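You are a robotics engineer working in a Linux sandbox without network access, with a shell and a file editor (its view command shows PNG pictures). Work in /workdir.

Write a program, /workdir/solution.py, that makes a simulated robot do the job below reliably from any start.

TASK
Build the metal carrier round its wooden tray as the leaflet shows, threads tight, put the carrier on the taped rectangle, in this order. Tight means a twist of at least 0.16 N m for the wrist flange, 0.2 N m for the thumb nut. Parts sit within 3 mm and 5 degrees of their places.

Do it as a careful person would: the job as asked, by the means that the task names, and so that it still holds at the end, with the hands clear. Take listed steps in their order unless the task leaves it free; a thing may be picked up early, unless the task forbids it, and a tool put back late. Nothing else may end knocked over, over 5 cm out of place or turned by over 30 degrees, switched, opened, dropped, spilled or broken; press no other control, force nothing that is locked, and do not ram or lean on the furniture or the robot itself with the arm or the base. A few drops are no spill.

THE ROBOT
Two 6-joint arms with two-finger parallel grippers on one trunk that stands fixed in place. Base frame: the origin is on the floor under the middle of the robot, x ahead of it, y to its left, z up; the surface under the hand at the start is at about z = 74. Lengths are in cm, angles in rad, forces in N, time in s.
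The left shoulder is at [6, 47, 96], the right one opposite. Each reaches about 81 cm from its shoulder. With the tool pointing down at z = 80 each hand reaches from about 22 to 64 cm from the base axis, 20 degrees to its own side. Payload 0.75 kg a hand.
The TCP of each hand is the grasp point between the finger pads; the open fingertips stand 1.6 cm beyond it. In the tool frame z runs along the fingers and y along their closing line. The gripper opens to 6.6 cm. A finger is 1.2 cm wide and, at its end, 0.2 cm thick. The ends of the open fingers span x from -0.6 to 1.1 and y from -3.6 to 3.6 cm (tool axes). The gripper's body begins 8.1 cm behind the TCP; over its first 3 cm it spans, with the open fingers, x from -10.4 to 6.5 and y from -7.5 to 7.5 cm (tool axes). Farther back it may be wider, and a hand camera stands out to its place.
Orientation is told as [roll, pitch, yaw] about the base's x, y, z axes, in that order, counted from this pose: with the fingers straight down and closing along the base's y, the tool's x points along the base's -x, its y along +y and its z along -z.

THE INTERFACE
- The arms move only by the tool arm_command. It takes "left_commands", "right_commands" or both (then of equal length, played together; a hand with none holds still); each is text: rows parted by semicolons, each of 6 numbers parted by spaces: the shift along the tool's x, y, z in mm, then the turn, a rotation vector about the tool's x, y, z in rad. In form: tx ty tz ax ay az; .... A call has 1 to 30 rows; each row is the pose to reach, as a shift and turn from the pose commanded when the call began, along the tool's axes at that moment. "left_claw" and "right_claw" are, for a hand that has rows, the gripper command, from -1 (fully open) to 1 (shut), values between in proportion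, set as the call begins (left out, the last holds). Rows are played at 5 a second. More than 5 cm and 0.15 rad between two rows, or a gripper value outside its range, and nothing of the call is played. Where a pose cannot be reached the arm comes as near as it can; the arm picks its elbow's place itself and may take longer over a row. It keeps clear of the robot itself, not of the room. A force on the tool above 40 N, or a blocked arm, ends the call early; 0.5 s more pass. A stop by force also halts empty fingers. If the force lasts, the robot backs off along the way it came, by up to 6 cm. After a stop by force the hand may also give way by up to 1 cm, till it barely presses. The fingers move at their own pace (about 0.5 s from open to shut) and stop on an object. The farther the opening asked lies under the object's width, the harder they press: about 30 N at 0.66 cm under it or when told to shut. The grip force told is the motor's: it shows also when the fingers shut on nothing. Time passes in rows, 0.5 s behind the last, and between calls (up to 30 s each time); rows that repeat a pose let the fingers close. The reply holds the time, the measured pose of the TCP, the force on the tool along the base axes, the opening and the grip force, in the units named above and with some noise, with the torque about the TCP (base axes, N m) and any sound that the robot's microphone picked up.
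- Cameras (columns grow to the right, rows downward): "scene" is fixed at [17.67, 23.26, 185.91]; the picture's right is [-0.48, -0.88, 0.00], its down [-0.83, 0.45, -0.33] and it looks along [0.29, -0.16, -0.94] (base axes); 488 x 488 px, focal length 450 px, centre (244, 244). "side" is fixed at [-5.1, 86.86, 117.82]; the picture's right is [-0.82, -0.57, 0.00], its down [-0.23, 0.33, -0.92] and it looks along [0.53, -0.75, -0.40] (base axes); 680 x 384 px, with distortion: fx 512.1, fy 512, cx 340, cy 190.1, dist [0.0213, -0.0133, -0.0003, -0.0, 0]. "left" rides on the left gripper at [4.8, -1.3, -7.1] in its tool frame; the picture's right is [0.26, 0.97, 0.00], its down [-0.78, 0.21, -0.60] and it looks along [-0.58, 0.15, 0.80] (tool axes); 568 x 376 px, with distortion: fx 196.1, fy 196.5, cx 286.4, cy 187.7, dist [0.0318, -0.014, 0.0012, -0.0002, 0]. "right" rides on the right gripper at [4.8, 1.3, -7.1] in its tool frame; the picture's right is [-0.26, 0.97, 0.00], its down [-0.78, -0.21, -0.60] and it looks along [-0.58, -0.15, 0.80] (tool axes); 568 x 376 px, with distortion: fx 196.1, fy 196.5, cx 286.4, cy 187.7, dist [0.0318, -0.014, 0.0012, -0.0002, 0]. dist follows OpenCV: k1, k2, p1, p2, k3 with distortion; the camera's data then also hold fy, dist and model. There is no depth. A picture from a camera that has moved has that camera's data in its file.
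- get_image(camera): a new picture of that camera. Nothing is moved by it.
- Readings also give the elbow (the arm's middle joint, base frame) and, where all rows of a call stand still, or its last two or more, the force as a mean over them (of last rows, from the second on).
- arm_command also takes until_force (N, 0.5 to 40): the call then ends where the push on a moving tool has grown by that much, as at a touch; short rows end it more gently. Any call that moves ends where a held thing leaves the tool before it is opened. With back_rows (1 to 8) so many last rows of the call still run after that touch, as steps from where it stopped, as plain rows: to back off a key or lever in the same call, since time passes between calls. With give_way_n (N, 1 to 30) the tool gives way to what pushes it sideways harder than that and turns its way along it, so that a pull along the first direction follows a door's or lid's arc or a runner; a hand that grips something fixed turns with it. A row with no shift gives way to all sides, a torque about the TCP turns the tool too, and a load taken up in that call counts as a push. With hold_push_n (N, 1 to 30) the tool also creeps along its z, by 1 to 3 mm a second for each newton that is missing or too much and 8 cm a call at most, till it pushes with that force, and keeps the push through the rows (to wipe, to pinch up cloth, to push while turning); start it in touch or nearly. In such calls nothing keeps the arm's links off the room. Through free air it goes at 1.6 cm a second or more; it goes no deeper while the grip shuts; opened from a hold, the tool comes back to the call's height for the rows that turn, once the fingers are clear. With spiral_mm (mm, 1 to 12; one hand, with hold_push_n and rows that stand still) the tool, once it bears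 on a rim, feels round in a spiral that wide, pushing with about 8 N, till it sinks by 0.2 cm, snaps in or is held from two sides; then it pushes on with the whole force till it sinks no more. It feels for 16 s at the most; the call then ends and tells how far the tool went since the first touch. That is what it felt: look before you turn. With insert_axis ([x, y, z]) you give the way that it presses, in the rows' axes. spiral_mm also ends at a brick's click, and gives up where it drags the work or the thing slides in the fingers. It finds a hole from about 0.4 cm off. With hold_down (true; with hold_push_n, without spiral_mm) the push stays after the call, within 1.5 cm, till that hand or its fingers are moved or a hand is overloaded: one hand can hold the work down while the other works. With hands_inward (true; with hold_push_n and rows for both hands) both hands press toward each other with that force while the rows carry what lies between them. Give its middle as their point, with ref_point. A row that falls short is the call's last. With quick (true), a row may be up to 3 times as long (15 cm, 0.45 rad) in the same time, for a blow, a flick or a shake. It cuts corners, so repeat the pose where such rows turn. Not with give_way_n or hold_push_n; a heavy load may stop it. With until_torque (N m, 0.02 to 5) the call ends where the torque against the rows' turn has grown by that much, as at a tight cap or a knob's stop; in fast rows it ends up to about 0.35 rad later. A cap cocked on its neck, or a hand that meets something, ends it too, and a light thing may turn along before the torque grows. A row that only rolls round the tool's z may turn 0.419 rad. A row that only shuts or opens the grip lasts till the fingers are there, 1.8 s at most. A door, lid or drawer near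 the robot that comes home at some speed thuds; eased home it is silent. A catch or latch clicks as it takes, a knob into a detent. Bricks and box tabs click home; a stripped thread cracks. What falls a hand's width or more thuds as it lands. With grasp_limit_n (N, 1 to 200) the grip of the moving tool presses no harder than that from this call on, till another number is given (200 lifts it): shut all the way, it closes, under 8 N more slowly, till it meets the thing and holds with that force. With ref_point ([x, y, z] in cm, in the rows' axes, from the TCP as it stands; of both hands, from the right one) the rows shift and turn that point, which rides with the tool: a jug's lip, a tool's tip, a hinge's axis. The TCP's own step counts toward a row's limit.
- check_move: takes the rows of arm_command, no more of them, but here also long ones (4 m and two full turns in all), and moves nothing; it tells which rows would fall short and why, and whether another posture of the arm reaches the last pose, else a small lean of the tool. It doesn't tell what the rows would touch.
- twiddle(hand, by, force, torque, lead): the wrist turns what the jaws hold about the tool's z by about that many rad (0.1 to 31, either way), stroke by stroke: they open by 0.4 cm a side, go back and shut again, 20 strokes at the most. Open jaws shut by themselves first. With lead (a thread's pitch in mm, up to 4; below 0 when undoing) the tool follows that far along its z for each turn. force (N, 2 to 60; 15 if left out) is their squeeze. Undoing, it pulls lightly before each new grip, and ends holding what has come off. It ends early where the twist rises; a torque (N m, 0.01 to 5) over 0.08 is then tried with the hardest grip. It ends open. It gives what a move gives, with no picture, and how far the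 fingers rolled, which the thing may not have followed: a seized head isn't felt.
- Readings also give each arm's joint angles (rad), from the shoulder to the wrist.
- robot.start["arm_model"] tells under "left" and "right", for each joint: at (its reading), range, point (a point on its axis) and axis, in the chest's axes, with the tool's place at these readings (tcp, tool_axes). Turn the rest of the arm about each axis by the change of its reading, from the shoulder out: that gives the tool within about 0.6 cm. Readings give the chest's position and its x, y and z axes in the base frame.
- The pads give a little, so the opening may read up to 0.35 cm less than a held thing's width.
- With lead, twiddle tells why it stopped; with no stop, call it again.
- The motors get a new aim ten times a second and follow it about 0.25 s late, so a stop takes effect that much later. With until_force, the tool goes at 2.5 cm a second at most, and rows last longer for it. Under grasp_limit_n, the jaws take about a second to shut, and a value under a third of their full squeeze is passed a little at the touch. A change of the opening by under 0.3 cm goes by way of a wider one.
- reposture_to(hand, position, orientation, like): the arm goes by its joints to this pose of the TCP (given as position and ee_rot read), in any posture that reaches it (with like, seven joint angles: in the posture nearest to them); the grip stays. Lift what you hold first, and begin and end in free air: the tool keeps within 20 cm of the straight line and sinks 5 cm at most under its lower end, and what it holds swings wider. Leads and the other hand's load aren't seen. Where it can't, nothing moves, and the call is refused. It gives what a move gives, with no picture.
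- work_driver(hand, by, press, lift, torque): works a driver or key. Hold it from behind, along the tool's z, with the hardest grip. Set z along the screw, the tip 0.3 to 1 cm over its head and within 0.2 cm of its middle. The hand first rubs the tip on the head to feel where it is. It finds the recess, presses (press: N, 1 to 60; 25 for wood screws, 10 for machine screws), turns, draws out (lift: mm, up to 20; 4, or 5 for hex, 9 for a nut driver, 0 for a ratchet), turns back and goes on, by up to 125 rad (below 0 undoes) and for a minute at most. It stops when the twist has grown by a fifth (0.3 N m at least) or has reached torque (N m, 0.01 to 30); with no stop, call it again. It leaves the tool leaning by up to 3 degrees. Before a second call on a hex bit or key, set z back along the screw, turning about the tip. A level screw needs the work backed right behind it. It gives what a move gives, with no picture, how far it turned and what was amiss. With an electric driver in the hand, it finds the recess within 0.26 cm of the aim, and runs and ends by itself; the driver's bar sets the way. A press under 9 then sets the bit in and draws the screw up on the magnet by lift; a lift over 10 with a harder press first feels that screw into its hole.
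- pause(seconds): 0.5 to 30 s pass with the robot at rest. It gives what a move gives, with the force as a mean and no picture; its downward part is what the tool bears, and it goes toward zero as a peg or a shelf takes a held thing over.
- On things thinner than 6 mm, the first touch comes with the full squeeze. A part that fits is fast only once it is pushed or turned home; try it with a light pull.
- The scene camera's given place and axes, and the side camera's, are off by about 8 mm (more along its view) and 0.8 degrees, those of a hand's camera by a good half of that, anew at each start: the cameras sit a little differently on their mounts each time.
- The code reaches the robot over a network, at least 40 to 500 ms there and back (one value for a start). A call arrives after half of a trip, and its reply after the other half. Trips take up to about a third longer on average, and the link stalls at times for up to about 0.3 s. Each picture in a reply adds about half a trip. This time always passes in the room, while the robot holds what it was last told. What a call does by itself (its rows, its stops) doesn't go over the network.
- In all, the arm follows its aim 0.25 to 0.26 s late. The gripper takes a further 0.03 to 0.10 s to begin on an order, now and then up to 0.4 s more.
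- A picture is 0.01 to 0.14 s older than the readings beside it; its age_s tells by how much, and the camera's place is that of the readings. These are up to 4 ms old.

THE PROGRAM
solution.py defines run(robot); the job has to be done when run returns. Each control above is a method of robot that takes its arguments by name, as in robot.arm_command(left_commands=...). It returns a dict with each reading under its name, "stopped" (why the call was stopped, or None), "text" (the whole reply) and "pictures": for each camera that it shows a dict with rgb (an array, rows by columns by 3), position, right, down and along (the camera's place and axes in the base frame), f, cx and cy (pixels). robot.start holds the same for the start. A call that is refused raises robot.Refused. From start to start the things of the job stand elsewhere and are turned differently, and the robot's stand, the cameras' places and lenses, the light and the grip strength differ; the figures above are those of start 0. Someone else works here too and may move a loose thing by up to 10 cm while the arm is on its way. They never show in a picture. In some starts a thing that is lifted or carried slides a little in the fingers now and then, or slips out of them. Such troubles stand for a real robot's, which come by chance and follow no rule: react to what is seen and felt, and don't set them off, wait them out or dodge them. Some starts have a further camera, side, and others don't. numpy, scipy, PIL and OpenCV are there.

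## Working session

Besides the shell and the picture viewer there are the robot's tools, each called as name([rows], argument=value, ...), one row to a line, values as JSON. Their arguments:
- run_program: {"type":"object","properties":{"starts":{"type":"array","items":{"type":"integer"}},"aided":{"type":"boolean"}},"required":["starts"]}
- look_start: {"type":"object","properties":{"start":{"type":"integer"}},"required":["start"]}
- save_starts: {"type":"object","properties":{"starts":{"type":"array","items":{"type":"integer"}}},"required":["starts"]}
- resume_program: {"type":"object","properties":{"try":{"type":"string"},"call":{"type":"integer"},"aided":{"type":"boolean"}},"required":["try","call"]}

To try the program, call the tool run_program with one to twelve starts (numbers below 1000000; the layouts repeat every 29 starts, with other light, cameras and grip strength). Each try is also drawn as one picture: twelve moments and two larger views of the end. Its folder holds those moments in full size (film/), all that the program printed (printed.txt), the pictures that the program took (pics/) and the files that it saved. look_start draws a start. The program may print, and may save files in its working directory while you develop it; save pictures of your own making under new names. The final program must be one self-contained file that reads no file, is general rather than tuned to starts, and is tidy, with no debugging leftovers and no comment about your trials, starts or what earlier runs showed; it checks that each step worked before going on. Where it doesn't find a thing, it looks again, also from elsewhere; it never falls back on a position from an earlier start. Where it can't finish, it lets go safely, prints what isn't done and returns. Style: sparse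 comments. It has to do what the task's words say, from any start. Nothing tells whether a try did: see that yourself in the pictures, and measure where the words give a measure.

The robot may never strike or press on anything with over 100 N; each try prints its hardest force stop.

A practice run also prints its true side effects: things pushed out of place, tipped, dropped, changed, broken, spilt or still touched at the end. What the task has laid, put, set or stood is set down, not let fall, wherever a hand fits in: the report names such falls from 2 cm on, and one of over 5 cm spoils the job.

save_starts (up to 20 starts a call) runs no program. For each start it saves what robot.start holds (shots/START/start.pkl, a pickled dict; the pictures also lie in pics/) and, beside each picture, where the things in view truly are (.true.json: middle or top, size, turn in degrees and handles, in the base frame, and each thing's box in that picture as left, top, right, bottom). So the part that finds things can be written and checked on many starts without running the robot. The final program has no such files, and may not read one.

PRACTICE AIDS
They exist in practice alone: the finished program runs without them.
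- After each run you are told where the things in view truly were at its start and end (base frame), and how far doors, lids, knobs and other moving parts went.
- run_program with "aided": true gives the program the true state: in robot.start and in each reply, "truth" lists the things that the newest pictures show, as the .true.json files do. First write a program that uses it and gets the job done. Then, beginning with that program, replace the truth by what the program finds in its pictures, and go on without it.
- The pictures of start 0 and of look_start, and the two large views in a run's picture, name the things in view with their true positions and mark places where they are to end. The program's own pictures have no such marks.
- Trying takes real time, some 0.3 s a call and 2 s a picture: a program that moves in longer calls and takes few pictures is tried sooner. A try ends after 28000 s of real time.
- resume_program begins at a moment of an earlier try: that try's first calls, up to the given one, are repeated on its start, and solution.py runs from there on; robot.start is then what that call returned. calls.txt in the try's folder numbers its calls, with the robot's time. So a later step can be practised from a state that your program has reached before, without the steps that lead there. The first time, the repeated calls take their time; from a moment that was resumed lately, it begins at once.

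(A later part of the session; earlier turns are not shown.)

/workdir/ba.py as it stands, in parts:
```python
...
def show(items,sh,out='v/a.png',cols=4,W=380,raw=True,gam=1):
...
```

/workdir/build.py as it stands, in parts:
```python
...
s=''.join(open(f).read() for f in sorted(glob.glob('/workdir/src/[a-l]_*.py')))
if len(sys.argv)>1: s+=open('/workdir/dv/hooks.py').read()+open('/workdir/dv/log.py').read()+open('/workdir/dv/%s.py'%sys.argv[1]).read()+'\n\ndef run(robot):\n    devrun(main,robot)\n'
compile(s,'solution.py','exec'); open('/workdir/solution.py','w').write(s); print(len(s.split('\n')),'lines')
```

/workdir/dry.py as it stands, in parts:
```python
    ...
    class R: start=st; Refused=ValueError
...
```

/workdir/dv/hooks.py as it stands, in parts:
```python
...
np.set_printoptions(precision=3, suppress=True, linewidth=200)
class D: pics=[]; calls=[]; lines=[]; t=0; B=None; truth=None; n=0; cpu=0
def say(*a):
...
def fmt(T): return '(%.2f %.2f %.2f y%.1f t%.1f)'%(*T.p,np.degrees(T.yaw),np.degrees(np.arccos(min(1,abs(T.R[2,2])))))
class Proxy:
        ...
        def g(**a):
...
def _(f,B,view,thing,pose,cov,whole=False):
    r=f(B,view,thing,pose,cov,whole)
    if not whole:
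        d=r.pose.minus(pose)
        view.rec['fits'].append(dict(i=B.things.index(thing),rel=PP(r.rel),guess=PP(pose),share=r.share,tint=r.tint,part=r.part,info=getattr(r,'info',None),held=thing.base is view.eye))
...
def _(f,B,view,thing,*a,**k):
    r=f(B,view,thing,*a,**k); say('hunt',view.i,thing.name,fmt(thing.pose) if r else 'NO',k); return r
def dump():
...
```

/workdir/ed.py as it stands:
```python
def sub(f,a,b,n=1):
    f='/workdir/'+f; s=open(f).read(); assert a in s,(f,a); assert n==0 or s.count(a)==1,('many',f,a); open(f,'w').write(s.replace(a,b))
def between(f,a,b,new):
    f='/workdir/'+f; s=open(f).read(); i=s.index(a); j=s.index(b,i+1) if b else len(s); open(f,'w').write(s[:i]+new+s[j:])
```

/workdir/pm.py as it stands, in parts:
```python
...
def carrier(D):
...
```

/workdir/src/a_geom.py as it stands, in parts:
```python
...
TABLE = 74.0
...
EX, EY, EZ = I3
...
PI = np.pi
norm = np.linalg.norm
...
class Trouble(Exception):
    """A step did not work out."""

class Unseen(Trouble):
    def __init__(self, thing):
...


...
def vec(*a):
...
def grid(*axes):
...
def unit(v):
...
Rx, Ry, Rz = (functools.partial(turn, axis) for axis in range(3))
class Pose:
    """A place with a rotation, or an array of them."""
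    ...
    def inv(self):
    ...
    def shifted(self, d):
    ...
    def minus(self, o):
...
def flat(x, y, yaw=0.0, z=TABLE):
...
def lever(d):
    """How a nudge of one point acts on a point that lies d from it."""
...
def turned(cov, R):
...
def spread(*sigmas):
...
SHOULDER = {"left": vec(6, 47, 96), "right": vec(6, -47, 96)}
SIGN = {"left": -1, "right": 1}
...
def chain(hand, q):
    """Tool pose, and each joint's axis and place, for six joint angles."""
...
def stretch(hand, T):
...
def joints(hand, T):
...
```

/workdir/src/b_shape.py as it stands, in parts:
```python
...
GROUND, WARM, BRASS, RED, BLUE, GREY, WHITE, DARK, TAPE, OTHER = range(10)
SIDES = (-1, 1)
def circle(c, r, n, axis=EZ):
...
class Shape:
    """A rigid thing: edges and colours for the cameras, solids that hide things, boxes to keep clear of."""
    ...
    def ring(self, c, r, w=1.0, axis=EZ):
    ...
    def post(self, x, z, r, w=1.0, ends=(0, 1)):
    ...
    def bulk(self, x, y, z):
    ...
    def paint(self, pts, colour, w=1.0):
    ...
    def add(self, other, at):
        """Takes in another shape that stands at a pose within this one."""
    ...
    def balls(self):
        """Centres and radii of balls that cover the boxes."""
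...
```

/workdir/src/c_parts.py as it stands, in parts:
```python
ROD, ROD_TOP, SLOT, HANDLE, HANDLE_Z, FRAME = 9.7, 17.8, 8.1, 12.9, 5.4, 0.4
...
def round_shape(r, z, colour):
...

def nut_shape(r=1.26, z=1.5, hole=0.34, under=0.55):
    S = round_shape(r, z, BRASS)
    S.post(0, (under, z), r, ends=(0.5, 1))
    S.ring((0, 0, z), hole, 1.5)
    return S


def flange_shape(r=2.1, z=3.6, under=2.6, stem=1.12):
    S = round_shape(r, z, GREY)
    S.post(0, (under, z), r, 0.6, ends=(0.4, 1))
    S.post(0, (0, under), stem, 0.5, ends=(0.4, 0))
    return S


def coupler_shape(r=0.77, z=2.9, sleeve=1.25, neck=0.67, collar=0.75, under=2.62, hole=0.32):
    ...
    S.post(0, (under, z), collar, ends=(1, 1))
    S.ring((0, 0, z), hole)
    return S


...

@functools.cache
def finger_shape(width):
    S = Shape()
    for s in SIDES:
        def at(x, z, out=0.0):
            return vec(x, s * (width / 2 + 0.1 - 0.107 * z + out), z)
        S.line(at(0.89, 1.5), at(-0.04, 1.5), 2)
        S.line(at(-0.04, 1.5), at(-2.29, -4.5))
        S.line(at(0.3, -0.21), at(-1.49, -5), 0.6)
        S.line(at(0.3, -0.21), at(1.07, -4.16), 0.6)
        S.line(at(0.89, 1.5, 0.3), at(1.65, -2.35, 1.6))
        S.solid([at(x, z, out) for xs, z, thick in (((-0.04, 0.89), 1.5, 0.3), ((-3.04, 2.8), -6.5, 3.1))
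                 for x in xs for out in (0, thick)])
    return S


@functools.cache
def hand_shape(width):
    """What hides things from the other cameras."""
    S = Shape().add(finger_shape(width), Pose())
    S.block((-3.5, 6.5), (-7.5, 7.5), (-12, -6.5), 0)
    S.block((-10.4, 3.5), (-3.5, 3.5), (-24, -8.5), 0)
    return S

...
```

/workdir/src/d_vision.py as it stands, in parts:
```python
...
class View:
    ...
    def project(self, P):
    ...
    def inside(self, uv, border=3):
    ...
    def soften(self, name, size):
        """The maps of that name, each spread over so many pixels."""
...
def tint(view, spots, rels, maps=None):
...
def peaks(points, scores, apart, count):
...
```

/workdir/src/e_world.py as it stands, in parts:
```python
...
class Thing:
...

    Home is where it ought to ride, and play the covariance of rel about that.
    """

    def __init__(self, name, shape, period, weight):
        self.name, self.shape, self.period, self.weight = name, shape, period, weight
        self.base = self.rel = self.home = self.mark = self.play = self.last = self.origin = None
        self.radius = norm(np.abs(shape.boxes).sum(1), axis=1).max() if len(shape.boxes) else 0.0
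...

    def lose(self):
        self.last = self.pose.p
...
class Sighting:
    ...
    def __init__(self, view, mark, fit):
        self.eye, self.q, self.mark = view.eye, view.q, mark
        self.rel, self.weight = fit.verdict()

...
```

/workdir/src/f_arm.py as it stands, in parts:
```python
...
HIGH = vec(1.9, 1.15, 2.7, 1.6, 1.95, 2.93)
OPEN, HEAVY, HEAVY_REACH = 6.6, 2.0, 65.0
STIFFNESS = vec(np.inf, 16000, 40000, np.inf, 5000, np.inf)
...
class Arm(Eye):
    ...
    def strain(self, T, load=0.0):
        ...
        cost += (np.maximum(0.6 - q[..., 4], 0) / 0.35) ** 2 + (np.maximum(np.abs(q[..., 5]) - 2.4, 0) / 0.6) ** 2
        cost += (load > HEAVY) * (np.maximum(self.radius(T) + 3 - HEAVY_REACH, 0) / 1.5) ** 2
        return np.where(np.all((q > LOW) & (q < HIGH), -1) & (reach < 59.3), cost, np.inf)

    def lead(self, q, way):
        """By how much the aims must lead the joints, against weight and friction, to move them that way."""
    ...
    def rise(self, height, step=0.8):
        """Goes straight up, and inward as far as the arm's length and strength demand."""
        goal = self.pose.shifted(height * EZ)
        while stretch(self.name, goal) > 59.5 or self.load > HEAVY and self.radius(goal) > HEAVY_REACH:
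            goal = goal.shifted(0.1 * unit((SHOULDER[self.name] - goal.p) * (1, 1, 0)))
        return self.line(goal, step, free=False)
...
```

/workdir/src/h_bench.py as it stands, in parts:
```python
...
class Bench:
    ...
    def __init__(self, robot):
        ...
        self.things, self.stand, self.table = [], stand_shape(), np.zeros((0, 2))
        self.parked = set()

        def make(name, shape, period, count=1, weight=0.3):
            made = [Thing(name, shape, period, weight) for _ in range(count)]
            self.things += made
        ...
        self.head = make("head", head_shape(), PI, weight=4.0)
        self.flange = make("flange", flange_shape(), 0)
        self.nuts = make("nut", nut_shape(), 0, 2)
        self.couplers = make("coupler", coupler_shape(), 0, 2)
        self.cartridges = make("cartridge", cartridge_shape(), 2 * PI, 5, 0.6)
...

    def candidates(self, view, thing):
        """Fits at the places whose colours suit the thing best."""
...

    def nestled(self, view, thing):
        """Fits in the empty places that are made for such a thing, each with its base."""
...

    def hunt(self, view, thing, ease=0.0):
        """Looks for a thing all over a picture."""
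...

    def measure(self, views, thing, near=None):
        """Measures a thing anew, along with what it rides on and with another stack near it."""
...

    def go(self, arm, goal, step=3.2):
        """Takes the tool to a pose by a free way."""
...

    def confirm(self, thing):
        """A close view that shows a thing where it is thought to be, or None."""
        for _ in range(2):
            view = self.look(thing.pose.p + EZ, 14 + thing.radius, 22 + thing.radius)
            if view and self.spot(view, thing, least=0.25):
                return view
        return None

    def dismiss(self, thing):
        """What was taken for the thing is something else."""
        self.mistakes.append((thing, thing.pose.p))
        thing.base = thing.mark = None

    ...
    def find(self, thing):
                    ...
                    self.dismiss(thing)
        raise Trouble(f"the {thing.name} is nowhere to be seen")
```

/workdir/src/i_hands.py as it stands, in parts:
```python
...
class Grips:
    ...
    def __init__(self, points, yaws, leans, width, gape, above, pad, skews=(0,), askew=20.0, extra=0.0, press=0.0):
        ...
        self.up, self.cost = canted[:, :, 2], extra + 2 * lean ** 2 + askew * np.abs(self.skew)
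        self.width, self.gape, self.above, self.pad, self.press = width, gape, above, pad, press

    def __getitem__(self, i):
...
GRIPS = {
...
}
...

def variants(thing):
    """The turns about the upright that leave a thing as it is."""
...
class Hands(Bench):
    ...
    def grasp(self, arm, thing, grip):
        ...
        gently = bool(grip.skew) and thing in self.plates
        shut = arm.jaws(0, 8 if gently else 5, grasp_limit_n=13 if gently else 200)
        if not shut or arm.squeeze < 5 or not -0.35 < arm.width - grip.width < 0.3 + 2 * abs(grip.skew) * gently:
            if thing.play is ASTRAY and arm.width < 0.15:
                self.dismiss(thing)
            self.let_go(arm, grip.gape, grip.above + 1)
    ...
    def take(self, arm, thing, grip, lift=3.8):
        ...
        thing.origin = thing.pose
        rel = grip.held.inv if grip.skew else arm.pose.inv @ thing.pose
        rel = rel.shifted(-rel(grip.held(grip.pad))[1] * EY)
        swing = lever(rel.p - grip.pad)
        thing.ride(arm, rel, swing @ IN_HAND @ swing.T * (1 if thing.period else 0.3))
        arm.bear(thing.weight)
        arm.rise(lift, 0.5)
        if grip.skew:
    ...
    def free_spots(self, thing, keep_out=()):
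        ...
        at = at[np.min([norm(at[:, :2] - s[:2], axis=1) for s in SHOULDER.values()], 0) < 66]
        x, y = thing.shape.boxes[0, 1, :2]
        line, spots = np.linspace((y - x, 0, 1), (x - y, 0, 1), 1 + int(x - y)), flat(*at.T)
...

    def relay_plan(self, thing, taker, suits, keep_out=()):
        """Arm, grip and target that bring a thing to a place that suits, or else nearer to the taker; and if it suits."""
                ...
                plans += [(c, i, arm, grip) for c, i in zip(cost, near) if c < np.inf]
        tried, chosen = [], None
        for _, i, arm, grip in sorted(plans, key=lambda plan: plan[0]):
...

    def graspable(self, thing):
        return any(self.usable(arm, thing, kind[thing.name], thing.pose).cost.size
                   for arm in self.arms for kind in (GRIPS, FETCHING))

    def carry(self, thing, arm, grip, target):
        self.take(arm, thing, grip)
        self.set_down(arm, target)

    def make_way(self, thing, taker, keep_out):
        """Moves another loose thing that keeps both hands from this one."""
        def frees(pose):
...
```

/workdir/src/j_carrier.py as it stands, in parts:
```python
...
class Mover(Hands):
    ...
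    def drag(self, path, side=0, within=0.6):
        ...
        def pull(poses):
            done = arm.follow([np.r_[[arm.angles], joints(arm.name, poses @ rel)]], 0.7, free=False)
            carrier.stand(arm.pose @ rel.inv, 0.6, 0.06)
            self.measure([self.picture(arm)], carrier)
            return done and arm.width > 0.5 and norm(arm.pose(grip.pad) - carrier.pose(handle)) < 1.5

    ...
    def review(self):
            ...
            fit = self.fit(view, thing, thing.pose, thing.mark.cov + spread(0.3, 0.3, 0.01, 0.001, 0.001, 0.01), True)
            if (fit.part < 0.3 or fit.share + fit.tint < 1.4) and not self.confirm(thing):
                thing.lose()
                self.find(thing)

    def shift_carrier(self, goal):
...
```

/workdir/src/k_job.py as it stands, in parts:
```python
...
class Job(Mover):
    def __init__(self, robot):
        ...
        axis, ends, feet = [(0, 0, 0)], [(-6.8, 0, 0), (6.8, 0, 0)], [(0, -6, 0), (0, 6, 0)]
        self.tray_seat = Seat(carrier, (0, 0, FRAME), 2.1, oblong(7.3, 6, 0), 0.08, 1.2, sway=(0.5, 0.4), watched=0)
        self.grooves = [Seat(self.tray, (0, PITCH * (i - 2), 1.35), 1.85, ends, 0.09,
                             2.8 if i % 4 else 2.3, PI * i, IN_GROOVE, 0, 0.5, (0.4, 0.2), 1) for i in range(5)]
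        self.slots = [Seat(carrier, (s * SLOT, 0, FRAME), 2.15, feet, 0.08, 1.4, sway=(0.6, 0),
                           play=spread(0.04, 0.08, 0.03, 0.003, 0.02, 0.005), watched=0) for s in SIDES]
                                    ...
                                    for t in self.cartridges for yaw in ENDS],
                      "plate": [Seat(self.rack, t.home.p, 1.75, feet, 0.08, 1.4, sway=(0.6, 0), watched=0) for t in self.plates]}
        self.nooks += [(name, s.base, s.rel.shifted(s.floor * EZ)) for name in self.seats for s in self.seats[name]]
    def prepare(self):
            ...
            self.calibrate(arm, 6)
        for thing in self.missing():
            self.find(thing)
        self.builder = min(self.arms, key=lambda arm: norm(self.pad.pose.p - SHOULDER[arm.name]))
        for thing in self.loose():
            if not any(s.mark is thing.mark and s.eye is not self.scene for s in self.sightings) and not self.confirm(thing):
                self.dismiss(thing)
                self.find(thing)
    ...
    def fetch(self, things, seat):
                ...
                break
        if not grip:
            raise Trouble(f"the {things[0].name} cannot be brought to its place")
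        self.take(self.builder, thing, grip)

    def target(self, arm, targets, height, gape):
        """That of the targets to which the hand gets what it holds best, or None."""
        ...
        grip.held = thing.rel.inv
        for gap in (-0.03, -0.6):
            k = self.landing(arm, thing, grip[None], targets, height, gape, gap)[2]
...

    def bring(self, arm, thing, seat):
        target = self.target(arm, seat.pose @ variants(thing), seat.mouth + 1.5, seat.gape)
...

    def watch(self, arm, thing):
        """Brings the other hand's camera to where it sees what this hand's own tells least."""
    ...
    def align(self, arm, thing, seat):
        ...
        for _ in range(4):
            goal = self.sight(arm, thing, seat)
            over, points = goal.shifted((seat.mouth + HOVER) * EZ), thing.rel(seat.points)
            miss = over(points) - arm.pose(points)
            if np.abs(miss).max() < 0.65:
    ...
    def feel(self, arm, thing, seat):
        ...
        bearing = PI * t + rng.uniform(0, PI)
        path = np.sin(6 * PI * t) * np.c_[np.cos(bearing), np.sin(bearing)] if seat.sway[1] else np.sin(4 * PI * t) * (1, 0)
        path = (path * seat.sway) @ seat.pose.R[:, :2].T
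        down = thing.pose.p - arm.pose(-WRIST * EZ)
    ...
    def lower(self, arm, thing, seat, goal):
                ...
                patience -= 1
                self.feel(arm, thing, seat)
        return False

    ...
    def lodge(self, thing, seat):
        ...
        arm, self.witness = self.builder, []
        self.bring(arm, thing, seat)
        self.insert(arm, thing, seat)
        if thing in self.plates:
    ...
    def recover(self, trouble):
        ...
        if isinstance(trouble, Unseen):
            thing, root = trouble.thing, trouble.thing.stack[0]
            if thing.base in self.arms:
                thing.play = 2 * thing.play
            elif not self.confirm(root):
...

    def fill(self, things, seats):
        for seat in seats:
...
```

```bash
cd /workdir && cp -r src src_015 && cat > p_.py <<'E'
from ed import *
sub('src/a_geom.py','''class Unseen(Trouble):''','''class Lost(Trouble):
    """There is no use in trying again."""


class Unseen(Trouble):''')
# shapes
sub('src/c_parts.py','''def nut_shape(r=1.26, z=1.5, hole=0.34, under=0.55):
    S = round_shape(r, z, BRASS)
    S.post(0, (under, z), r, ends=(0.5, 1))
    S.ring((0, 0, z), hole, 1.5)
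''','''@functools.cache
def tipped(shape, tilt):
    """The pose of a round shape that lies on the table tilted so far about y, and the shape that it then has."""
    if not tilt:
        return Pose(), shape
    rims = np.vstack([circle(c, r, 4) for a, b, r, *_ in shape.cones for c in (a, b)]) @ Ry(tilt).T
    x, y, z = np.ptp(rims, axis=0) / 2
    rest = Pose(-rims.min(0) - (x, y, 0), Ry(tilt))
    S = Shape().add(shape, rest)
    S.bulk((-x, x), (-y, y), (0, 2 * z))
    S.spots = S.spots[S.spots[:, 3] != GROUND]
    S.paint(rest(np.outer((0.4, 0.8, 1.2, 1.6), shape.boxes[0, 0])), OTHER, 0.4)
    S.paint(circle((0, 0, z), 1, 10) * (x + 1, y + 1, 1), GROUND, 0.4)
    return rest, S


def nut_shape(r=1.26, z=1.5, hole=0.34, under=0.55, boss=0.65):
    S = round_shape(r, z, BRASS)
    S.post(0, (under, z), r, ends=(0.5, 1))
    S.post(0, (0, under), boss, 0.5, ends=(0.5, 0))
    S.ring((0, 0, z), hole, 1.5)
    S.ring((0, 0, 0), hole, 1.5)
''')
sub('src/c_parts.py','''under=2.6, stem=1.12):''','''under=2.6, stem=1.12, hole=0.36):''')
sub('src/c_parts.py','''    S.post(0, (0, under), stem, 0.5, ends=(0.4, 0))
''','''    S.post(0, (0, under), stem, 0.5, ends=(0.4, 0))
    S.ring((0, 0, 0), hole, 1.5)
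''')
sub('src/c_parts.py','''    S.ring((0, 0, z), hole)
    return S''','''    S.ring((0, 0, z), hole)
    S.ring((0, 0, 0), hole)
    return S''')
# things
sub('src/e_world.py','''    Home is where it ought to ride, and play the covariance of rel about that.
    """

    def __init__(self, name, shape, period, weight):
        self.name, self.shape, self.period, self.weight = name, shape, period, weight
''','''    Home is where it ought to ride, and play the covariance of rel about that. A round part may also lie on its side,
    at that tilt, or upside down.
    """

    def __init__(self, name, shape, period, weight, side):
        self.name, self.shape, self.period, self.weight = name, shape, period, weight
        self.upright, self.tilt, self.side = shape, 0.0, side
''')
sub('src/e_world.py','''    def lose(self):''','''    def tip(self, tilt):
        if self.side:
            self.tilt, self.shape, self.period = tilt, tipped(self.upright, tilt)[1], 2 * PI * (0 < tilt < PI)

    def lose(self):''')
sub('src/e_world.py','''        self.eye, self.q, self.mark = view.eye, view.q, mark
''','''        self.eye, self.q, self.mark, self.share = view.eye, view.q, mark, fit.share
''')
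# arm
sub('src/f_arm.py','OPEN, HEAVY, HEAVY_REACH = 6.6, 2.0, 65.0','OPEN, HEAVY, STRENGTH = 6.6, 2.0, 1.85')
sub('src/f_arm.py','''        cost += (load > HEAVY) * (np.maximum(self.radius(T) + 3 - HEAVY_REACH, 0) / 1.5) ** 2
''','''        if load > HEAVY:
            cost += (np.maximum(self.burden(q)[..., 1] + 0.09 - STRENGTH, 0) / 0.06) ** 2
''')
between('src/f_arm.py','    def lead(self, q, way):','        sag = ','''    def burden(self, q):
        """What the arm's own weight puts on each joint."""
        tool, _, points = chain(self.name, q)
        out = Rz(SIGN[self.name] * q[..., 0])[..., :1]
        levers = (np.stack([points[..., 2, :], points[..., 3, :], tool.p], -2) - SHOULDER[self.name]) @ out
        return levers[..., 0] @ np.array([(0, 0.016, -0.04, 0, 0, 0), (0, 0.016, 0.052, 0, -0.1, 0),
                                          (0, 0.009, -0.012, 0, 0.1, 0)])

    def lead(self, q, way):
        """By how much the aims must lead the joints, against weight and friction, to move them that way."""
        (tool, axes, points), loads = chain(self.name, q), self.burden(q)
''')
sub('src/f_arm.py','''        goal = self.pose.shifted(height * EZ)
        while stretch(self.name, goal) > 59.5 or self.load > HEAVY and self.radius(goal) > HEAVY_REACH:
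''','''        goal, most = self.pose.shifted(height * EZ), STRENGTH + 0.08 if self.load > HEAVY else np.inf
        while stretch(self.name, goal) > 59.5 or self.burden(joints(self.name, goal))[1] > most:
''')
# bench
f='src/h_bench.py'
sub(f,'''        def make(name, shape, period, count=1, weight=0.3):
            made = [Thing(name, shape, period, weight) for _ in range(count)]''','''        def make(name, shape, period, count=1, weight=0.3, side=0.0):
            made = [Thing(name, shape, period, weight, side) for _ in range(count)]''')
sub(f,'flange_shape(), 0)','flange_shape(), 0, side=1.2)')
sub(f,'nut_shape(), 0, 2)','nut_shape(), 0, 2, side=PI / 2)')
sub(f,'coupler_shape(), 0, 2)','coupler_shape(), 0, 2, side=PI / 2)')
between(f,'    def candidates(self','    def nestled(','''    def candidates(self, view, thing, near):
        """Fits at the places whose colours suit the thing best. A cartridge may lie on top of other things."""
        cam, lying = view.eye.camera(view.q)[0], thing in self.cartridges
        step = 0.5 if thing.side else 0.7 if lying else 1.3
        at = grid(np.arange(16, 100, step), np.arange(-85, 80, step), [TABLE + 0.5 + 0.6 * lying])
        at = at[view.inside(view.project(cam.inv(at)), -20 * (not thing.side)) & (cam.inv(at)[:, 2] > 5)]
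        if view.eye is not self.scene:
            at = at[norm(at - cam.p, axis=1) < 52 + thing.radius]
        if thing.last is not None:
            at = at[self.inland(at) > -1.5]
        if near is not None:
            at = at[norm((at - near)[:, :2], axis=1) < 4]
        taken = boxes_of((t.shape, t.pose) for t in self.placed(thing))
        for _ in range(3 * lying * bool(len(at))):
            at[box_gaps(taken, at[:, None], 0) < 0.7, 2] += 1
        at = at[box_gaps(taken, at[:, None], 0) > 0.4] if len(at) else at
        if not len(at):
            return []
        maps = view.soften("colours", max(1, round(0.5 * step * view.f[0] / np.median(norm(at - cam.p, axis=1)))))
        at[:, 2] = at[:, 2] + 0.1 if lying else TABLE
        yaws = np.arange(0, max(thing.period, 0.1) - 0.01, PI / (6 if thing.side else 18))
        scores = np.array([tint(view, thing.shape.spots, cam.inv @ Pose(at, Rz(yaw)), maps) for yaw in yaws]).ravel()
        tried = np.c_[np.tile(at, (len(yaws), 1)), np.repeat(yaws, len(at))]
        best = np.argsort(-scores)[:3000]
        count = 10 if lying else 5 if near is None else 2
        best = best[peaks(tried[best] * (1, 1, 0, 8 * (not thing.side)), scores[best], 3.0, count)]
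        cov = spread(0.8 * step, 0.8 * step, 0.01, 0.001, 0.001, (0.2 if thing.side else 0.08) if thing.period else 0.001)
        cov += lying * spread(0.4, 0.4, 0.5, 0.05, 0.05, 0)
        fits = [self.fit(view, thing, Pose(tried[i, :3], Rz(yaw)), cov, True) for i in best if scores[i] > 0.55
                for yaw in (yaws if thing.side else tried[i, 3:])]
        return [fit for fit in fits if not lying or box_gaps(taken, fit.pose(thing.shape.balls()[:, :3]), 0) > 0]

''')
between(f,'    def hunt(self','    def measure(','''    def hunt(self, view, thing, ease=0.0, near=None):
        """Looks for a thing all over a picture, or near a point."""
        thing.tip(0.0)
        nested = thing.origin and near is None and view.eye is not self.scene
        fits = [(fit, base, 0.0) for fit, base in self.nestled(view, thing)] if nested else []
        for tilt in (0.0, thing.side, PI) if thing.side and thing.last is not None else [0.0] * (thing not in self.plates):
            thing.tip(tilt)
            fits += [(fit, self.pad if thing in self.cartridges else None, tilt) for fit in self.candidates(view, thing, near)]
        share, both_ways = (0.78, 1.55) if thing in self.cartridges else (0.65, 1.45)
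        if thing.side:
            share, both_ways = (0.65, 1.75) if view.eye is self.scene else (0.75, 1.5)
        fits = [(f, base, tilt) for f, base, tilt in fits if f.part > 0.35 and f.share > share - ease
                and (base or f.share + f.tint > both_ways - ease)
                and (near is not None or all(norm(f.pose.p - p) > 2.5 for t, p in self.mistakes if t is thing))]
        if fits:
            away = [0 if thing.last is None else norm((f.pose.p - thing.last)[:2]) for f, *_ in fits]
            fit, base, tilt = fits[np.argmax([f.score - 0.004 * far for (f, *_), far in zip(fits, away)])]
            thing.tip(tilt)
            if base:
                thing.ride(base, base.pose.inv @ fit.pose, ASTRAY)
            else:
                thing.stand(fit.pose)
                self.record(view, thing.mark, fit)
        return bool(fits)

    def spot(self, view, thing, wide=(1, 5), least=0.15, whole=False):
        """Fits a thing that should be about where it was, and moves it there; None where it does not show."""
        if thing.base is None:
            known = thing.mark.cov
            loose = spread(0.25, 0.25, 0.004, 0.0004, 0.0004, (0.06 if thing.side else 0.02) if thing.period else 0.0002)
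        else:
            known, loose = np.zeros((6, 6)), turned(thing.play, thing.base.pose.R)
        held, fit = thing.base in self.arms, None
        for k in wide:
            guess, cov, again = thing.pose, known + k * k * loose, k > wide[0]
            if again and held:
                swing = lever(thing.rel.p - thing.base.grip.pad)
                guess, cov = guess.shifted(-0.6 * EZ), 2 * loose + turned(swing @ SLIDING @ swing.T, thing.base.pose.R)
            elif again and not thing.side:
                cov = cov + spread(0, 0, 0.2, 0.008, 0.008, 0)
            new = self.fit(view, thing, guess, cov, whole)
            if new.part < max(least, 0.12 * again):
                break
            if new.share > (fit.share + 0.05 if fit else 0.55) and new.share + 0.4 * new.tint > 0.85 and new.off < 5:
                fit = new
                if again and held:
                    thing.home = thing.base.pose.inv @ fit.pose
                if not held and (fit.share > 0.7 or not whole):
                    break
        if fit is None:
            return None
        if thing.base is None:
            d = fit.pose.minus(thing.pose) * (1, 1, 0, 0, 0, thing.period > 0)
            if d @ np.linalg.solve(known + fit.doubt + spread(0.07, 0.07, 1, 1, 1, 0.006), d) > 25:
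                thing.stand(fit.pose)
            self.record(view, thing.mark, fit)
            reconcile([thing], [view], [(view, thing, fit)])
        else:
            thing.put(fit.pose)
        return fit

''')
between(f,'    def go(self','            legs = ','''    def draw_in(self, arm, most):
        """Brings a heavy load nearer to the shoulder, which is too weak to raise it from afar."""
        if arm.load > HEAVY and arm.burden(arm.angles)[1] > most:
            far, bearing = grid(np.arange(1, 10), np.linspace(-1.2, 1.2, 9)).T
            poses = arm.pose.shifted(far[:, None] * (Rz(bearing) @ unit((SHOULDER[arm.name] - arm.pose.p) * (1, 1, 0))))
            q, room = joints(arm.name, poses), self.room(arm)
            free = np.minimum.accumulate(room(q).reshape(9, -1)).ravel() > min(1.2, room(arm.angles[None])[0] - 0.1)
            if free.any():
                arm.line(poses[free][np.argmin((np.maximum(arm.burden(q)[:, 1], most) + 0.003 * far)[free])], 0.8)

    def go(self, arm, goal, step=3.2):
        """Takes the tool to a pose by a free way."""
        self.parked.discard(arm)
        for i in range(3):
            self.draw_in(arm, STRENGTH - 0.05 * i)
''')
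between(f,'    def confirm(self','    def dismiss(','''    def confirm(self, thing):
        """A close view that shows a thing where it is thought to be, or None. It also shows how a round part lies."""
        at, tilt = thing.pose.p, thing.tilt
        for _ in range(2):
            view = self.look(at + EZ, 14 + thing.radius, 22 + thing.radius)
            if view and (self.hunt(view, thing, near=at) if thing.side and thing.mark else
                         self.spot(view, thing, least=0.25, whole=True)):
                return view
            thing.tip(tilt)
        return None

''')
sub(f,'raise Trouble(f"the {thing.name} is nowhere','raise Lost(f"the {thing.name} is nowhere')
# hands
f='src/i_hands.py'
sub(f,'''        self.width, self.gape, self.above, self.pad, self.press = width, gape, above, pad, press
''','''        self.width, self.gape, self.above, self.pad, self.press, self.tilt = width, gape, above, pad, press, 0.0
''')
sub(f,'''def variants(thing):''','''def tipping(thing, after):
    """Grips that take a fallen round part and turn it about their closing line to the tilt given."""
    plain, rest, then = GRIPS[thing.name], tipped(thing.upright, thing.tilt)[0], tipped(thing.upright, after)[0]
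    ends, turns = grid(ENDS, (0, -0.5, 0.5) if thing.period else ROUND).T
    leans = np.r_[0, np.outer(SIDES, (15, 28, 36, 41, 45, 49, 54)).ravel()]
    grips, aligned = (Grips([rest(plain.pose[0](plain.pad))], yaws, leans, plain.width, plain.gape + 0.3, thing.radius,
                            vec(0.43, 0, 1.1)) for yaws in (ends + turns, ends))
    grips.held, grips.tilt = then @ rest.inv @ aligned.held, after
    grips.cost += 8 * bool(thing.period) * np.abs(turns).repeat(len(leans))
    return grips[grips.held.R[:, 2, 2] < -0.55]


def kinds(thing):
    """The sets of grips for a thing, the most useful first."""
    if thing.tilt:
        return [tipping(thing, after) for after in (max(thing.tilt - PI / 2, 0.0), thing.tilt)]
    return [kind[thing.name] for kind in (GRIPS, FETCHING) if thing.name in kind]


def variants(thing):''')
sub(f,'''grasp_limit_n=13 if gently else 200)
''','''grasp_limit_n=13 if gently else 200)
        if shut and arm.width > grip.width + 0.2:
            shut = arm.rest(4)
''')
sub(f,'''else arm.pose.inv @ thing.pose
''','''else arm.pose.inv @ thing.pose @ grip.pose @ grip.held.inv
''')
sub(f,'''        swing = lever(rel.p - grip.pad)
        thing.ride(arm, rel, swing @ IN_HAND @ swing.T * (1 if thing.period else 0.3))
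''','''        swing = lever(rel.p - grip.pad)
        thing.ride(arm, rel, swing @ IN_HAND @ swing.T * (1 if thing.period or thing.tilt else 0.3))
        thing.tip(grip.tilt)
''')
between(f,'        x, y = thing.shape.boxes[0, 1, :2]','    def relay_plan(','''        half, spots = thing.shape.boxes[0, 1, :2], flat(*at.T)
        r = min(*half, 2.5)
        feet = grid(*(np.linspace(-s, s, 1 + int(s)) for s in half - r), [1])
        spots = spots[self.inland(spots(feet)).min(1) > r + 1.5]
        boxes = boxes_of([(t.shape, t.pose) for t in self.placed(thing, *self.arms)] + list(keep_out))
        return spots[np.concatenate([box_gaps(boxes, spots[i:i + 300](feet), r) for i in range(0, len(spots.p), 300)]) > 2.3]

''')
between(f,'    def relay_plan(','        tried, chosen = ','''    def relay_plan(self, thing, taker, suits, keep_out=(), sets=None):
        """Arm, grip and target that bring a thing to a place that suits, or else nearer to the taker; and if it suits."""
        choices = []
        for arm, kind in itertools.product(self.arms, sets or kinds(thing)):
            grips = self.usable(arm, thing, kind, thing.pose)
            if not thing.period:
                grips = grips[np.sort(np.unique(grips.held.R[:, 2].round(2), axis=0, return_index=True)[1])]
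            choices += [(arm, grip) for grip in grips[:6]]
        with self.supposing():
            thing.tip(kind.tilt)
            return self.best_relay(thing, taker, suits, keep_out, choices)

    def best_relay(self, thing, taker, suits, keep_out, choices):
        spots, turns, grips = self.free_spots(thing, keep_out), variants(thing)[::1 if thing.period else 2], kinds(thing)[0]
        worth = np.min([g.cost + taker.strain(spots @ g.pose, thing.weight) for g in grips[::6 if thing.side else 1]], 0)
        worth = np.minimum(worth + 0.02 * norm(spots.p - thing.pose.p, axis=1), norm(spots.p - SHOULDER[taker.name], axis=1) / 3)
        plans = []
        for arm, grip in choices:
            near = np.flatnonzero(norm((spots.p - SHOULDER[arm.name])[:, :2], axis=1) < 73)
            near = near[np.argsort(worth[near])[:8000 if thing.tilt else 700]]
            cost = arm.strain(spots[near][:, None] @ turns @ grip.held, thing.weight).min(1)
            cost = worth[near] + 0.4 * (grip.cost + cost)
            plans += [(c, i, arm, grip) for c, i in zip(cost, near) if c < np.inf]
''')
between(f,'    def graspable(','    def make_way(','''    def graspable(self, thing):
        return any(self.usable(arm, thing, kind, thing.pose).cost.size for arm in self.arms for kind in kinds(thing))

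    def carry(self, thing, arm, grip, target):
        self.carrying = arm
        self.take(arm, thing, grip)
        self.set_down(arm, target)
        self.carrying = None

''')
open('/workdir/'+f,'a').write('''
    def set_upright(self, thing, taker):
        """Stands a fallen round part up again, by a right angle at a time, and from another place if need be."""
        def suits(pose):
            return self.usable(taker, thing, kinds(thing)[0], pose).cost.min(initial=9) < 6

        for _ in range(6):
            if not thing.tilt:
                return
            if not self.graspable(thing):
                self.make_way(thing, taker, ())
            plans = [self.relay_plan(thing, taker, suits, sets=[kind]) for kind in kinds(thing)]
            plan = max(plans, key=lambda pair: (pair[1], bool(pair[0])))[0]
            if not plan:
                break
            self.carry(thing, *plan)
            if not self.confirm(thing):
                raise Unseen(thing)
        raise Trouble(f"the {thing.name} has fallen over")
''')
sub('src/h_bench.py','''        self.parked = set()
''','''        self.parked, self.carrying = set(), None
''')
# carrier
f='src/j_carrier.py'
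sub(f,'''            carrier.stand(arm.pose @ rel.inv, 0.6, 0.06)
            self.measure([self.picture(arm)], carrier)
''','''            carrier.stand(arm.pose @ rel.inv)
            swing = lever(-carrier.pose.R @ handle)
            carrier.mark.cov = swing @ spread(0.5, 0.5, 0.01, 0.001, 0.001, 0.1) @ swing.T
            if not self.spot(self.picture(arm), carrier, least=0.015, whole=True):
                raise Unseen(carrier)
''')
# job
f='src/k_job.py'
sub(f,'''Seat(carrier, (0, 0, FRAME), 2.1, oblong''','''Seat(carrier, (0, 0, FRAME), 2.2, oblong''')
sub(f,'''2.15, feet, 0.08, 1.4, sway=(0.6, 0),''','''2.3, feet, 0.08, 1.4, sway=None,''')
sub(f,'''1.75, feet, 0.08, 1.4, sway=(0.6, 0), watched=0)''','''1.8, feet, 0.08, 1.4, sway=None, watched=0)''')
sub(f,'''np.c_[np.cos(bearing), np.sin(bearing)] if seat.sway[1] else np.sin(4 * PI * t) * (1, 0)
''','''np.c_[np.cos(bearing), np.sin(bearing)]
''')
sub(f,'''                self.feel(arm, thing, seat)
''','''                if seat.sway:
                    self.feel(arm, thing, seat)
''')
sub(f,'''s.eye is not self.scene for s in self.sightings) and not self.confirm(thing):
''','''s.eye is not self.scene and s.share > 0.8 for s in self.sightings)
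            if not seen and not self.confirm(thing):
''')
sub(f,'''            if not any(s.mark is thing.mark''','''            seen = any(s.mark is thing.mark''')
sub(f,'''        if not grip:
            raise Trouble(f"the {things[0].name} cannot''','''        if not grip:
            for thing in things:
                if thing.play is ASTRAY:
                    self.dismiss(thing)
            raise Trouble(f"the {things[0].name} cannot''')
sub(f,'for gap in (-0.03, -0.6):','for gap in (-0.03, -0.45):')
between(f,'    def bring(self','    def watch(','''    def way_in(self, arm, thing, seat, targets):
        """The best of these seated poses; a thing that cannot go to any of them as it is held is put aside."""
        target = self.target(arm, targets, seat.mouth + 1.5, seat.gape)
        if not target:
            self.put_aside(arm)
            raise Trouble(f"the {thing.name} has to be taken anew")
        return target

''')
sub(f,'''            goal = self.sight(arm, thing, seat)
            over, points''','''            goal = self.sight(arm, thing, seat)
            self.way_in(arm, thing, seat, seat.nearest(thing, thing.pose)[None])
            over, points''')
sub(f,'''        self.bring(arm, thing, seat)
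''','''        target = self.way_in(arm, thing, seat, seat.pose @ variants(thing))
        self.travel(arm, (target @ thing.rel.inv).shifted((seat.mouth + 2.3) * EZ))
''')
between(f,'        for thing in self.missing():\n            self.find(thing)\n\n    def persist','    def fill(','''        if self.carrying and self.holding(self.carrying):
            self.put_aside(self.carrying)
        self.carrying = None
        for thing in self.missing():
            self.find(thing)
        for thing in self.loose():
            self.set_upright(thing, self.builder)

    def persist(self, step, *args):
        trouble = None
        for tries_left in reversed(range(8)):
            try:
                if trouble:
                    self.recover(trouble)
                return step(*args)
            except Trouble as new:
                trouble = new
                if not tries_left or isinstance(new, Lost):
                    raise

''')
sub(f,'''            thing, root = trouble.thing, trouble.thing.stack[0]
''','''            thing, root = trouble.thing, trouble.thing.stack[0]
            thing.last = thing.pose.p
''')
sub('dv/hooks.py','''    if not whole:
''','''    if not D.hunting:
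''')
sub('dv/hooks.py','n=0; cpu=0','n=0; cpu=0; hunting=0')
sub('dv/hooks.py','''    r=f(B,view,thing,*a,**k); say('hunt',view.i,thing.name,fmt(thing.pose) if r else 'NO',k); return r''','''    D.hunting=1; r=f(B,view,thing,*a,**k); D.hunting=0; s=B.sightings[-1] if B.sightings else None
    say('  hunt',view.i,view.eye.name,thing.name,(fmt(thing.pose),'tilt%.1f'%thing.tilt,'sh%.2f'%s.share) if r else 'NO',k); return r''')
E
python p_.py && time python dry.py 0 7 10 20 | sed -e 's/L:cart[^ ]* //g'
```

```text
7 cpu 8 t 707 maxs 58.4 | L:tray/30(1) | L:flan/15(0) R:carr(1) | S2(40,15,37) | L:plat(1) L:plat/-15(2) | R:head/45(6) L:head/-30(5) | L:nut(2) R:nut(0) L:nut(0) | L:flan(0) | L:coup/25(1) L:coup(0) L:coup/-40(3) L:coup(0) | R:carr/30(2) |
0 cpu 8 t 713 maxs 58.0 | L:tray/45(1) | L:nut/-15(0) L:nut/25(1) L:coup/-15(0) L:carr/-30(2) | S2(46,26,-89) | L:plat/15(2) L:plat/15s-12e2(9) | R:head/-30(1) L:head/-15(0) | L:nut(0) L:nut(0) | L:flan(4) | L:coup(0) L:coup/41(3) L:coup(0) | R:carr/-15(4) |
20 cpu 7 t 731 maxs 58.1 | L:tray/15(0) | L:coup/-40(2) L:nut(0) R:carr(1) | S2(41,18,-117) | L:plat/-15(1) L:plat/30(2) | R:head/-45(13) L:head/-30(1) | L:nut(0) R:nut/-15(0) L:nut(0) | L:flan/35(1) L:flan(0) | L:coup(0) L:coup/25(0) L:coup(0) | R:carr/15(1) |
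10 cpu 10 t 769 maxs 58.2 | L:nut/-30(1) R:carr/30(1) | L:tray/15(0) | L:coup(0) L:nut/15(0) L:nut/15(0) L:coup/25(1) R:carr/15(1) | S2(39,13,47) | L:plat(1) L:plat/-15(3) | R:head/15(0) L:head/45(4) | L:nut(0) L:nut(0) | L:flan/41(2) L:flan(0) | L:coup(0) L:coup(0) | R:carr/30(2) |
real	0m18.296s
user	0m33.928s
sys	0m0.359s
```

```bash
cd /workdir && cat > p_.py <<'E'
from ed import *
sub('src/j_carrier.py','''            if (fit.part < 0.3 or fit.share + fit.tint < 1.4) and not self.confirm(thing):
                thing.lose()
                self.find(thing)
''','''            if (fit.part < 0.3 or fit.share + fit.tint < 1.4) and (not self.confirm(thing) or thing.tilt):
                raise Unseen(thing)
''')
E
python p_.py; cat > t5.py <<'E'
from t2 import *
import collections
def trial(s):
    B=mk(s); rs=np.random.default_rng(s); out=[]
    for a in B.arms: a.cov=a.cov*1e-3
    def carry(thing,arm,grip,target):
        tool=thing.pose@grip.pose; end=target@grip.held
        out.append('%s%d>%d%s'%(arm.name[0].upper(),np.degrees(np.arccos(-tool.R[2,2])),np.degrees(np.arccos(-end.R[2,2])),'=' if grip.tilt==thing.tilt else ''))
        thing.tip(grip.tilt); thing.stand(target)
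        if thing.tilt and thing.name=='flange': thing.tip(thing.side if thing.tilt<3 else PI)
    B.carry=carry; B.confirm=lambda t:True
    for t in (B.flange,B.nuts[0],B.couplers[0]):
        for tilt in (t.side,PI):
            home=t.pose; sp=B.free_spots(t); d=norm(sp.p-home.p,axis=1); sp=sp[(d<12)&(d>2)]
            if not len(sp.p): continue
            p=sp[rs.integers(len(sp.p))].p; t.tip(tilt); t.stand(flat(*p[:2],rs.uniform(-PI,PI))); t0=time.process_time()
            out.append('| %s%.0f r%.0f'%(t.name[0],np.degrees(tilt),min(norm((p-S)[:2]) for S in SHOULDER.values())))
            try: B.set_upright(t,B.left)
            except Trouble as e: out.append('FAIL')
            out.append('%.0fs'%(time.process_time()-t0)); t.tip(0.); t.stand(home)
    print(s,' '.join(out),flush=True)
from multiprocessing import Pool
with Pool(2) as P: P.map(trial,[int(a) for a in sys.argv[1:]] or range(10),1)
E
time python t5.py
```

```text
0 | f69 r64 L41>41= L14>53 0s | f180 r60 L36>54 L14>53 0s | n90 r49 L36>53 0s | n180 r54 L36>54 L36>53 1s | c90 r65 FAIL 0s | c180 r65 FAIL 0s
1 | f69 r58 L14>53 0s | f180 r57 L36>54 L14>53 0s | n90 r49 R36>53 0s | n180 r49 R36>54 R36>53 1s | c90 r60 L14>14= L0>0= L0>0= L0>0= L0>0= L0>0= FAIL 1s | c180 r65 L36>36= L36>54 L36>53 1s
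2 | f69 r64 L41>41= L14>53 0s | f180 r59 L36>54 L14>53 0s | n90 r54 L36>53 0s | n180 r53 L36>54 L0>0= L54>35 1s | c90 r61 L36>53 0s | c180 r50 L36>54 L27>27= L36>53 1s
3 | f69 r64 L45>45= L14>53 0s | f180 r61 FAIL 0s | n90 r59 R36>53 0s | n180 r55 L36>54 L36>53 0s | c90 r62 L36>53 0s | c180 r61 L36>54 L36>53 0s
4 | f69 r65 L36>36= L14>53 0s | f180 r66 L36>54 L14>53 0s | n90 r66 FAIL 0s | n180 r56 L36>54 L0>0= L36>53 1s | c90 r60 L27>27= L36>53 0s | c180 r65 L36>54 L36>53 0s
5 | f69 r52 L14>53 0s | f180 r56 L36>54 L14>53 0s | n90 r55 L36>53 0s | n180 r52 L36>54 L36>53 0s | c90 r62 L36>53 0s | c180 r60 L36>54 L0>0= L36>53 0s
7 | f69 r65 L27>40 0s | f180 r61 L36>54 L14>53 0s | n90 r49 L14>14= L36>53 0s | n180 r42 R36>54 L36>53 0s | c90 r63 FAIL 0s | c180 r53 L36>54 L0>0= L0>0= L0>0= L0>0= L0>0= FAIL 2s
6 | f69 r56 L14>14= L14>53 0s | f180 r62 L36>54 L14>53 1s | n90 r52 L0>0= L0>0= L0>0= L0>0= L0>0= L0>0= FAIL 2s | n180 r51 L36>54 L36>53 1s | c90 r65 FAIL 0s | c180 r62 R36>54 R36>53 1s
8 | f69 r65 L36>32 0s | f180 r61 L36>54 L14>53 0s | n90 r61 L36>53 0s | n180 r65 L36>54 L36>53 0s | c90 r57 R14>14= L36>53 1s | c180 r56 R45>45 L36>53 0s
9 | f69 r66 L36>36= L14>53 0s | f180 r65 L41>49 L14>53 0s | n90 r51 L36>53 0s | n180 r54 L36>54 L36>53 0s | c90 r62 FAIL 0s | c180 r64 L36>54 L0>0= L0>0= L0>0= L0>0= L0>0= FAIL 1s
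real	0m14.888s
user	0m27.473s
sys	0m0.789s
```

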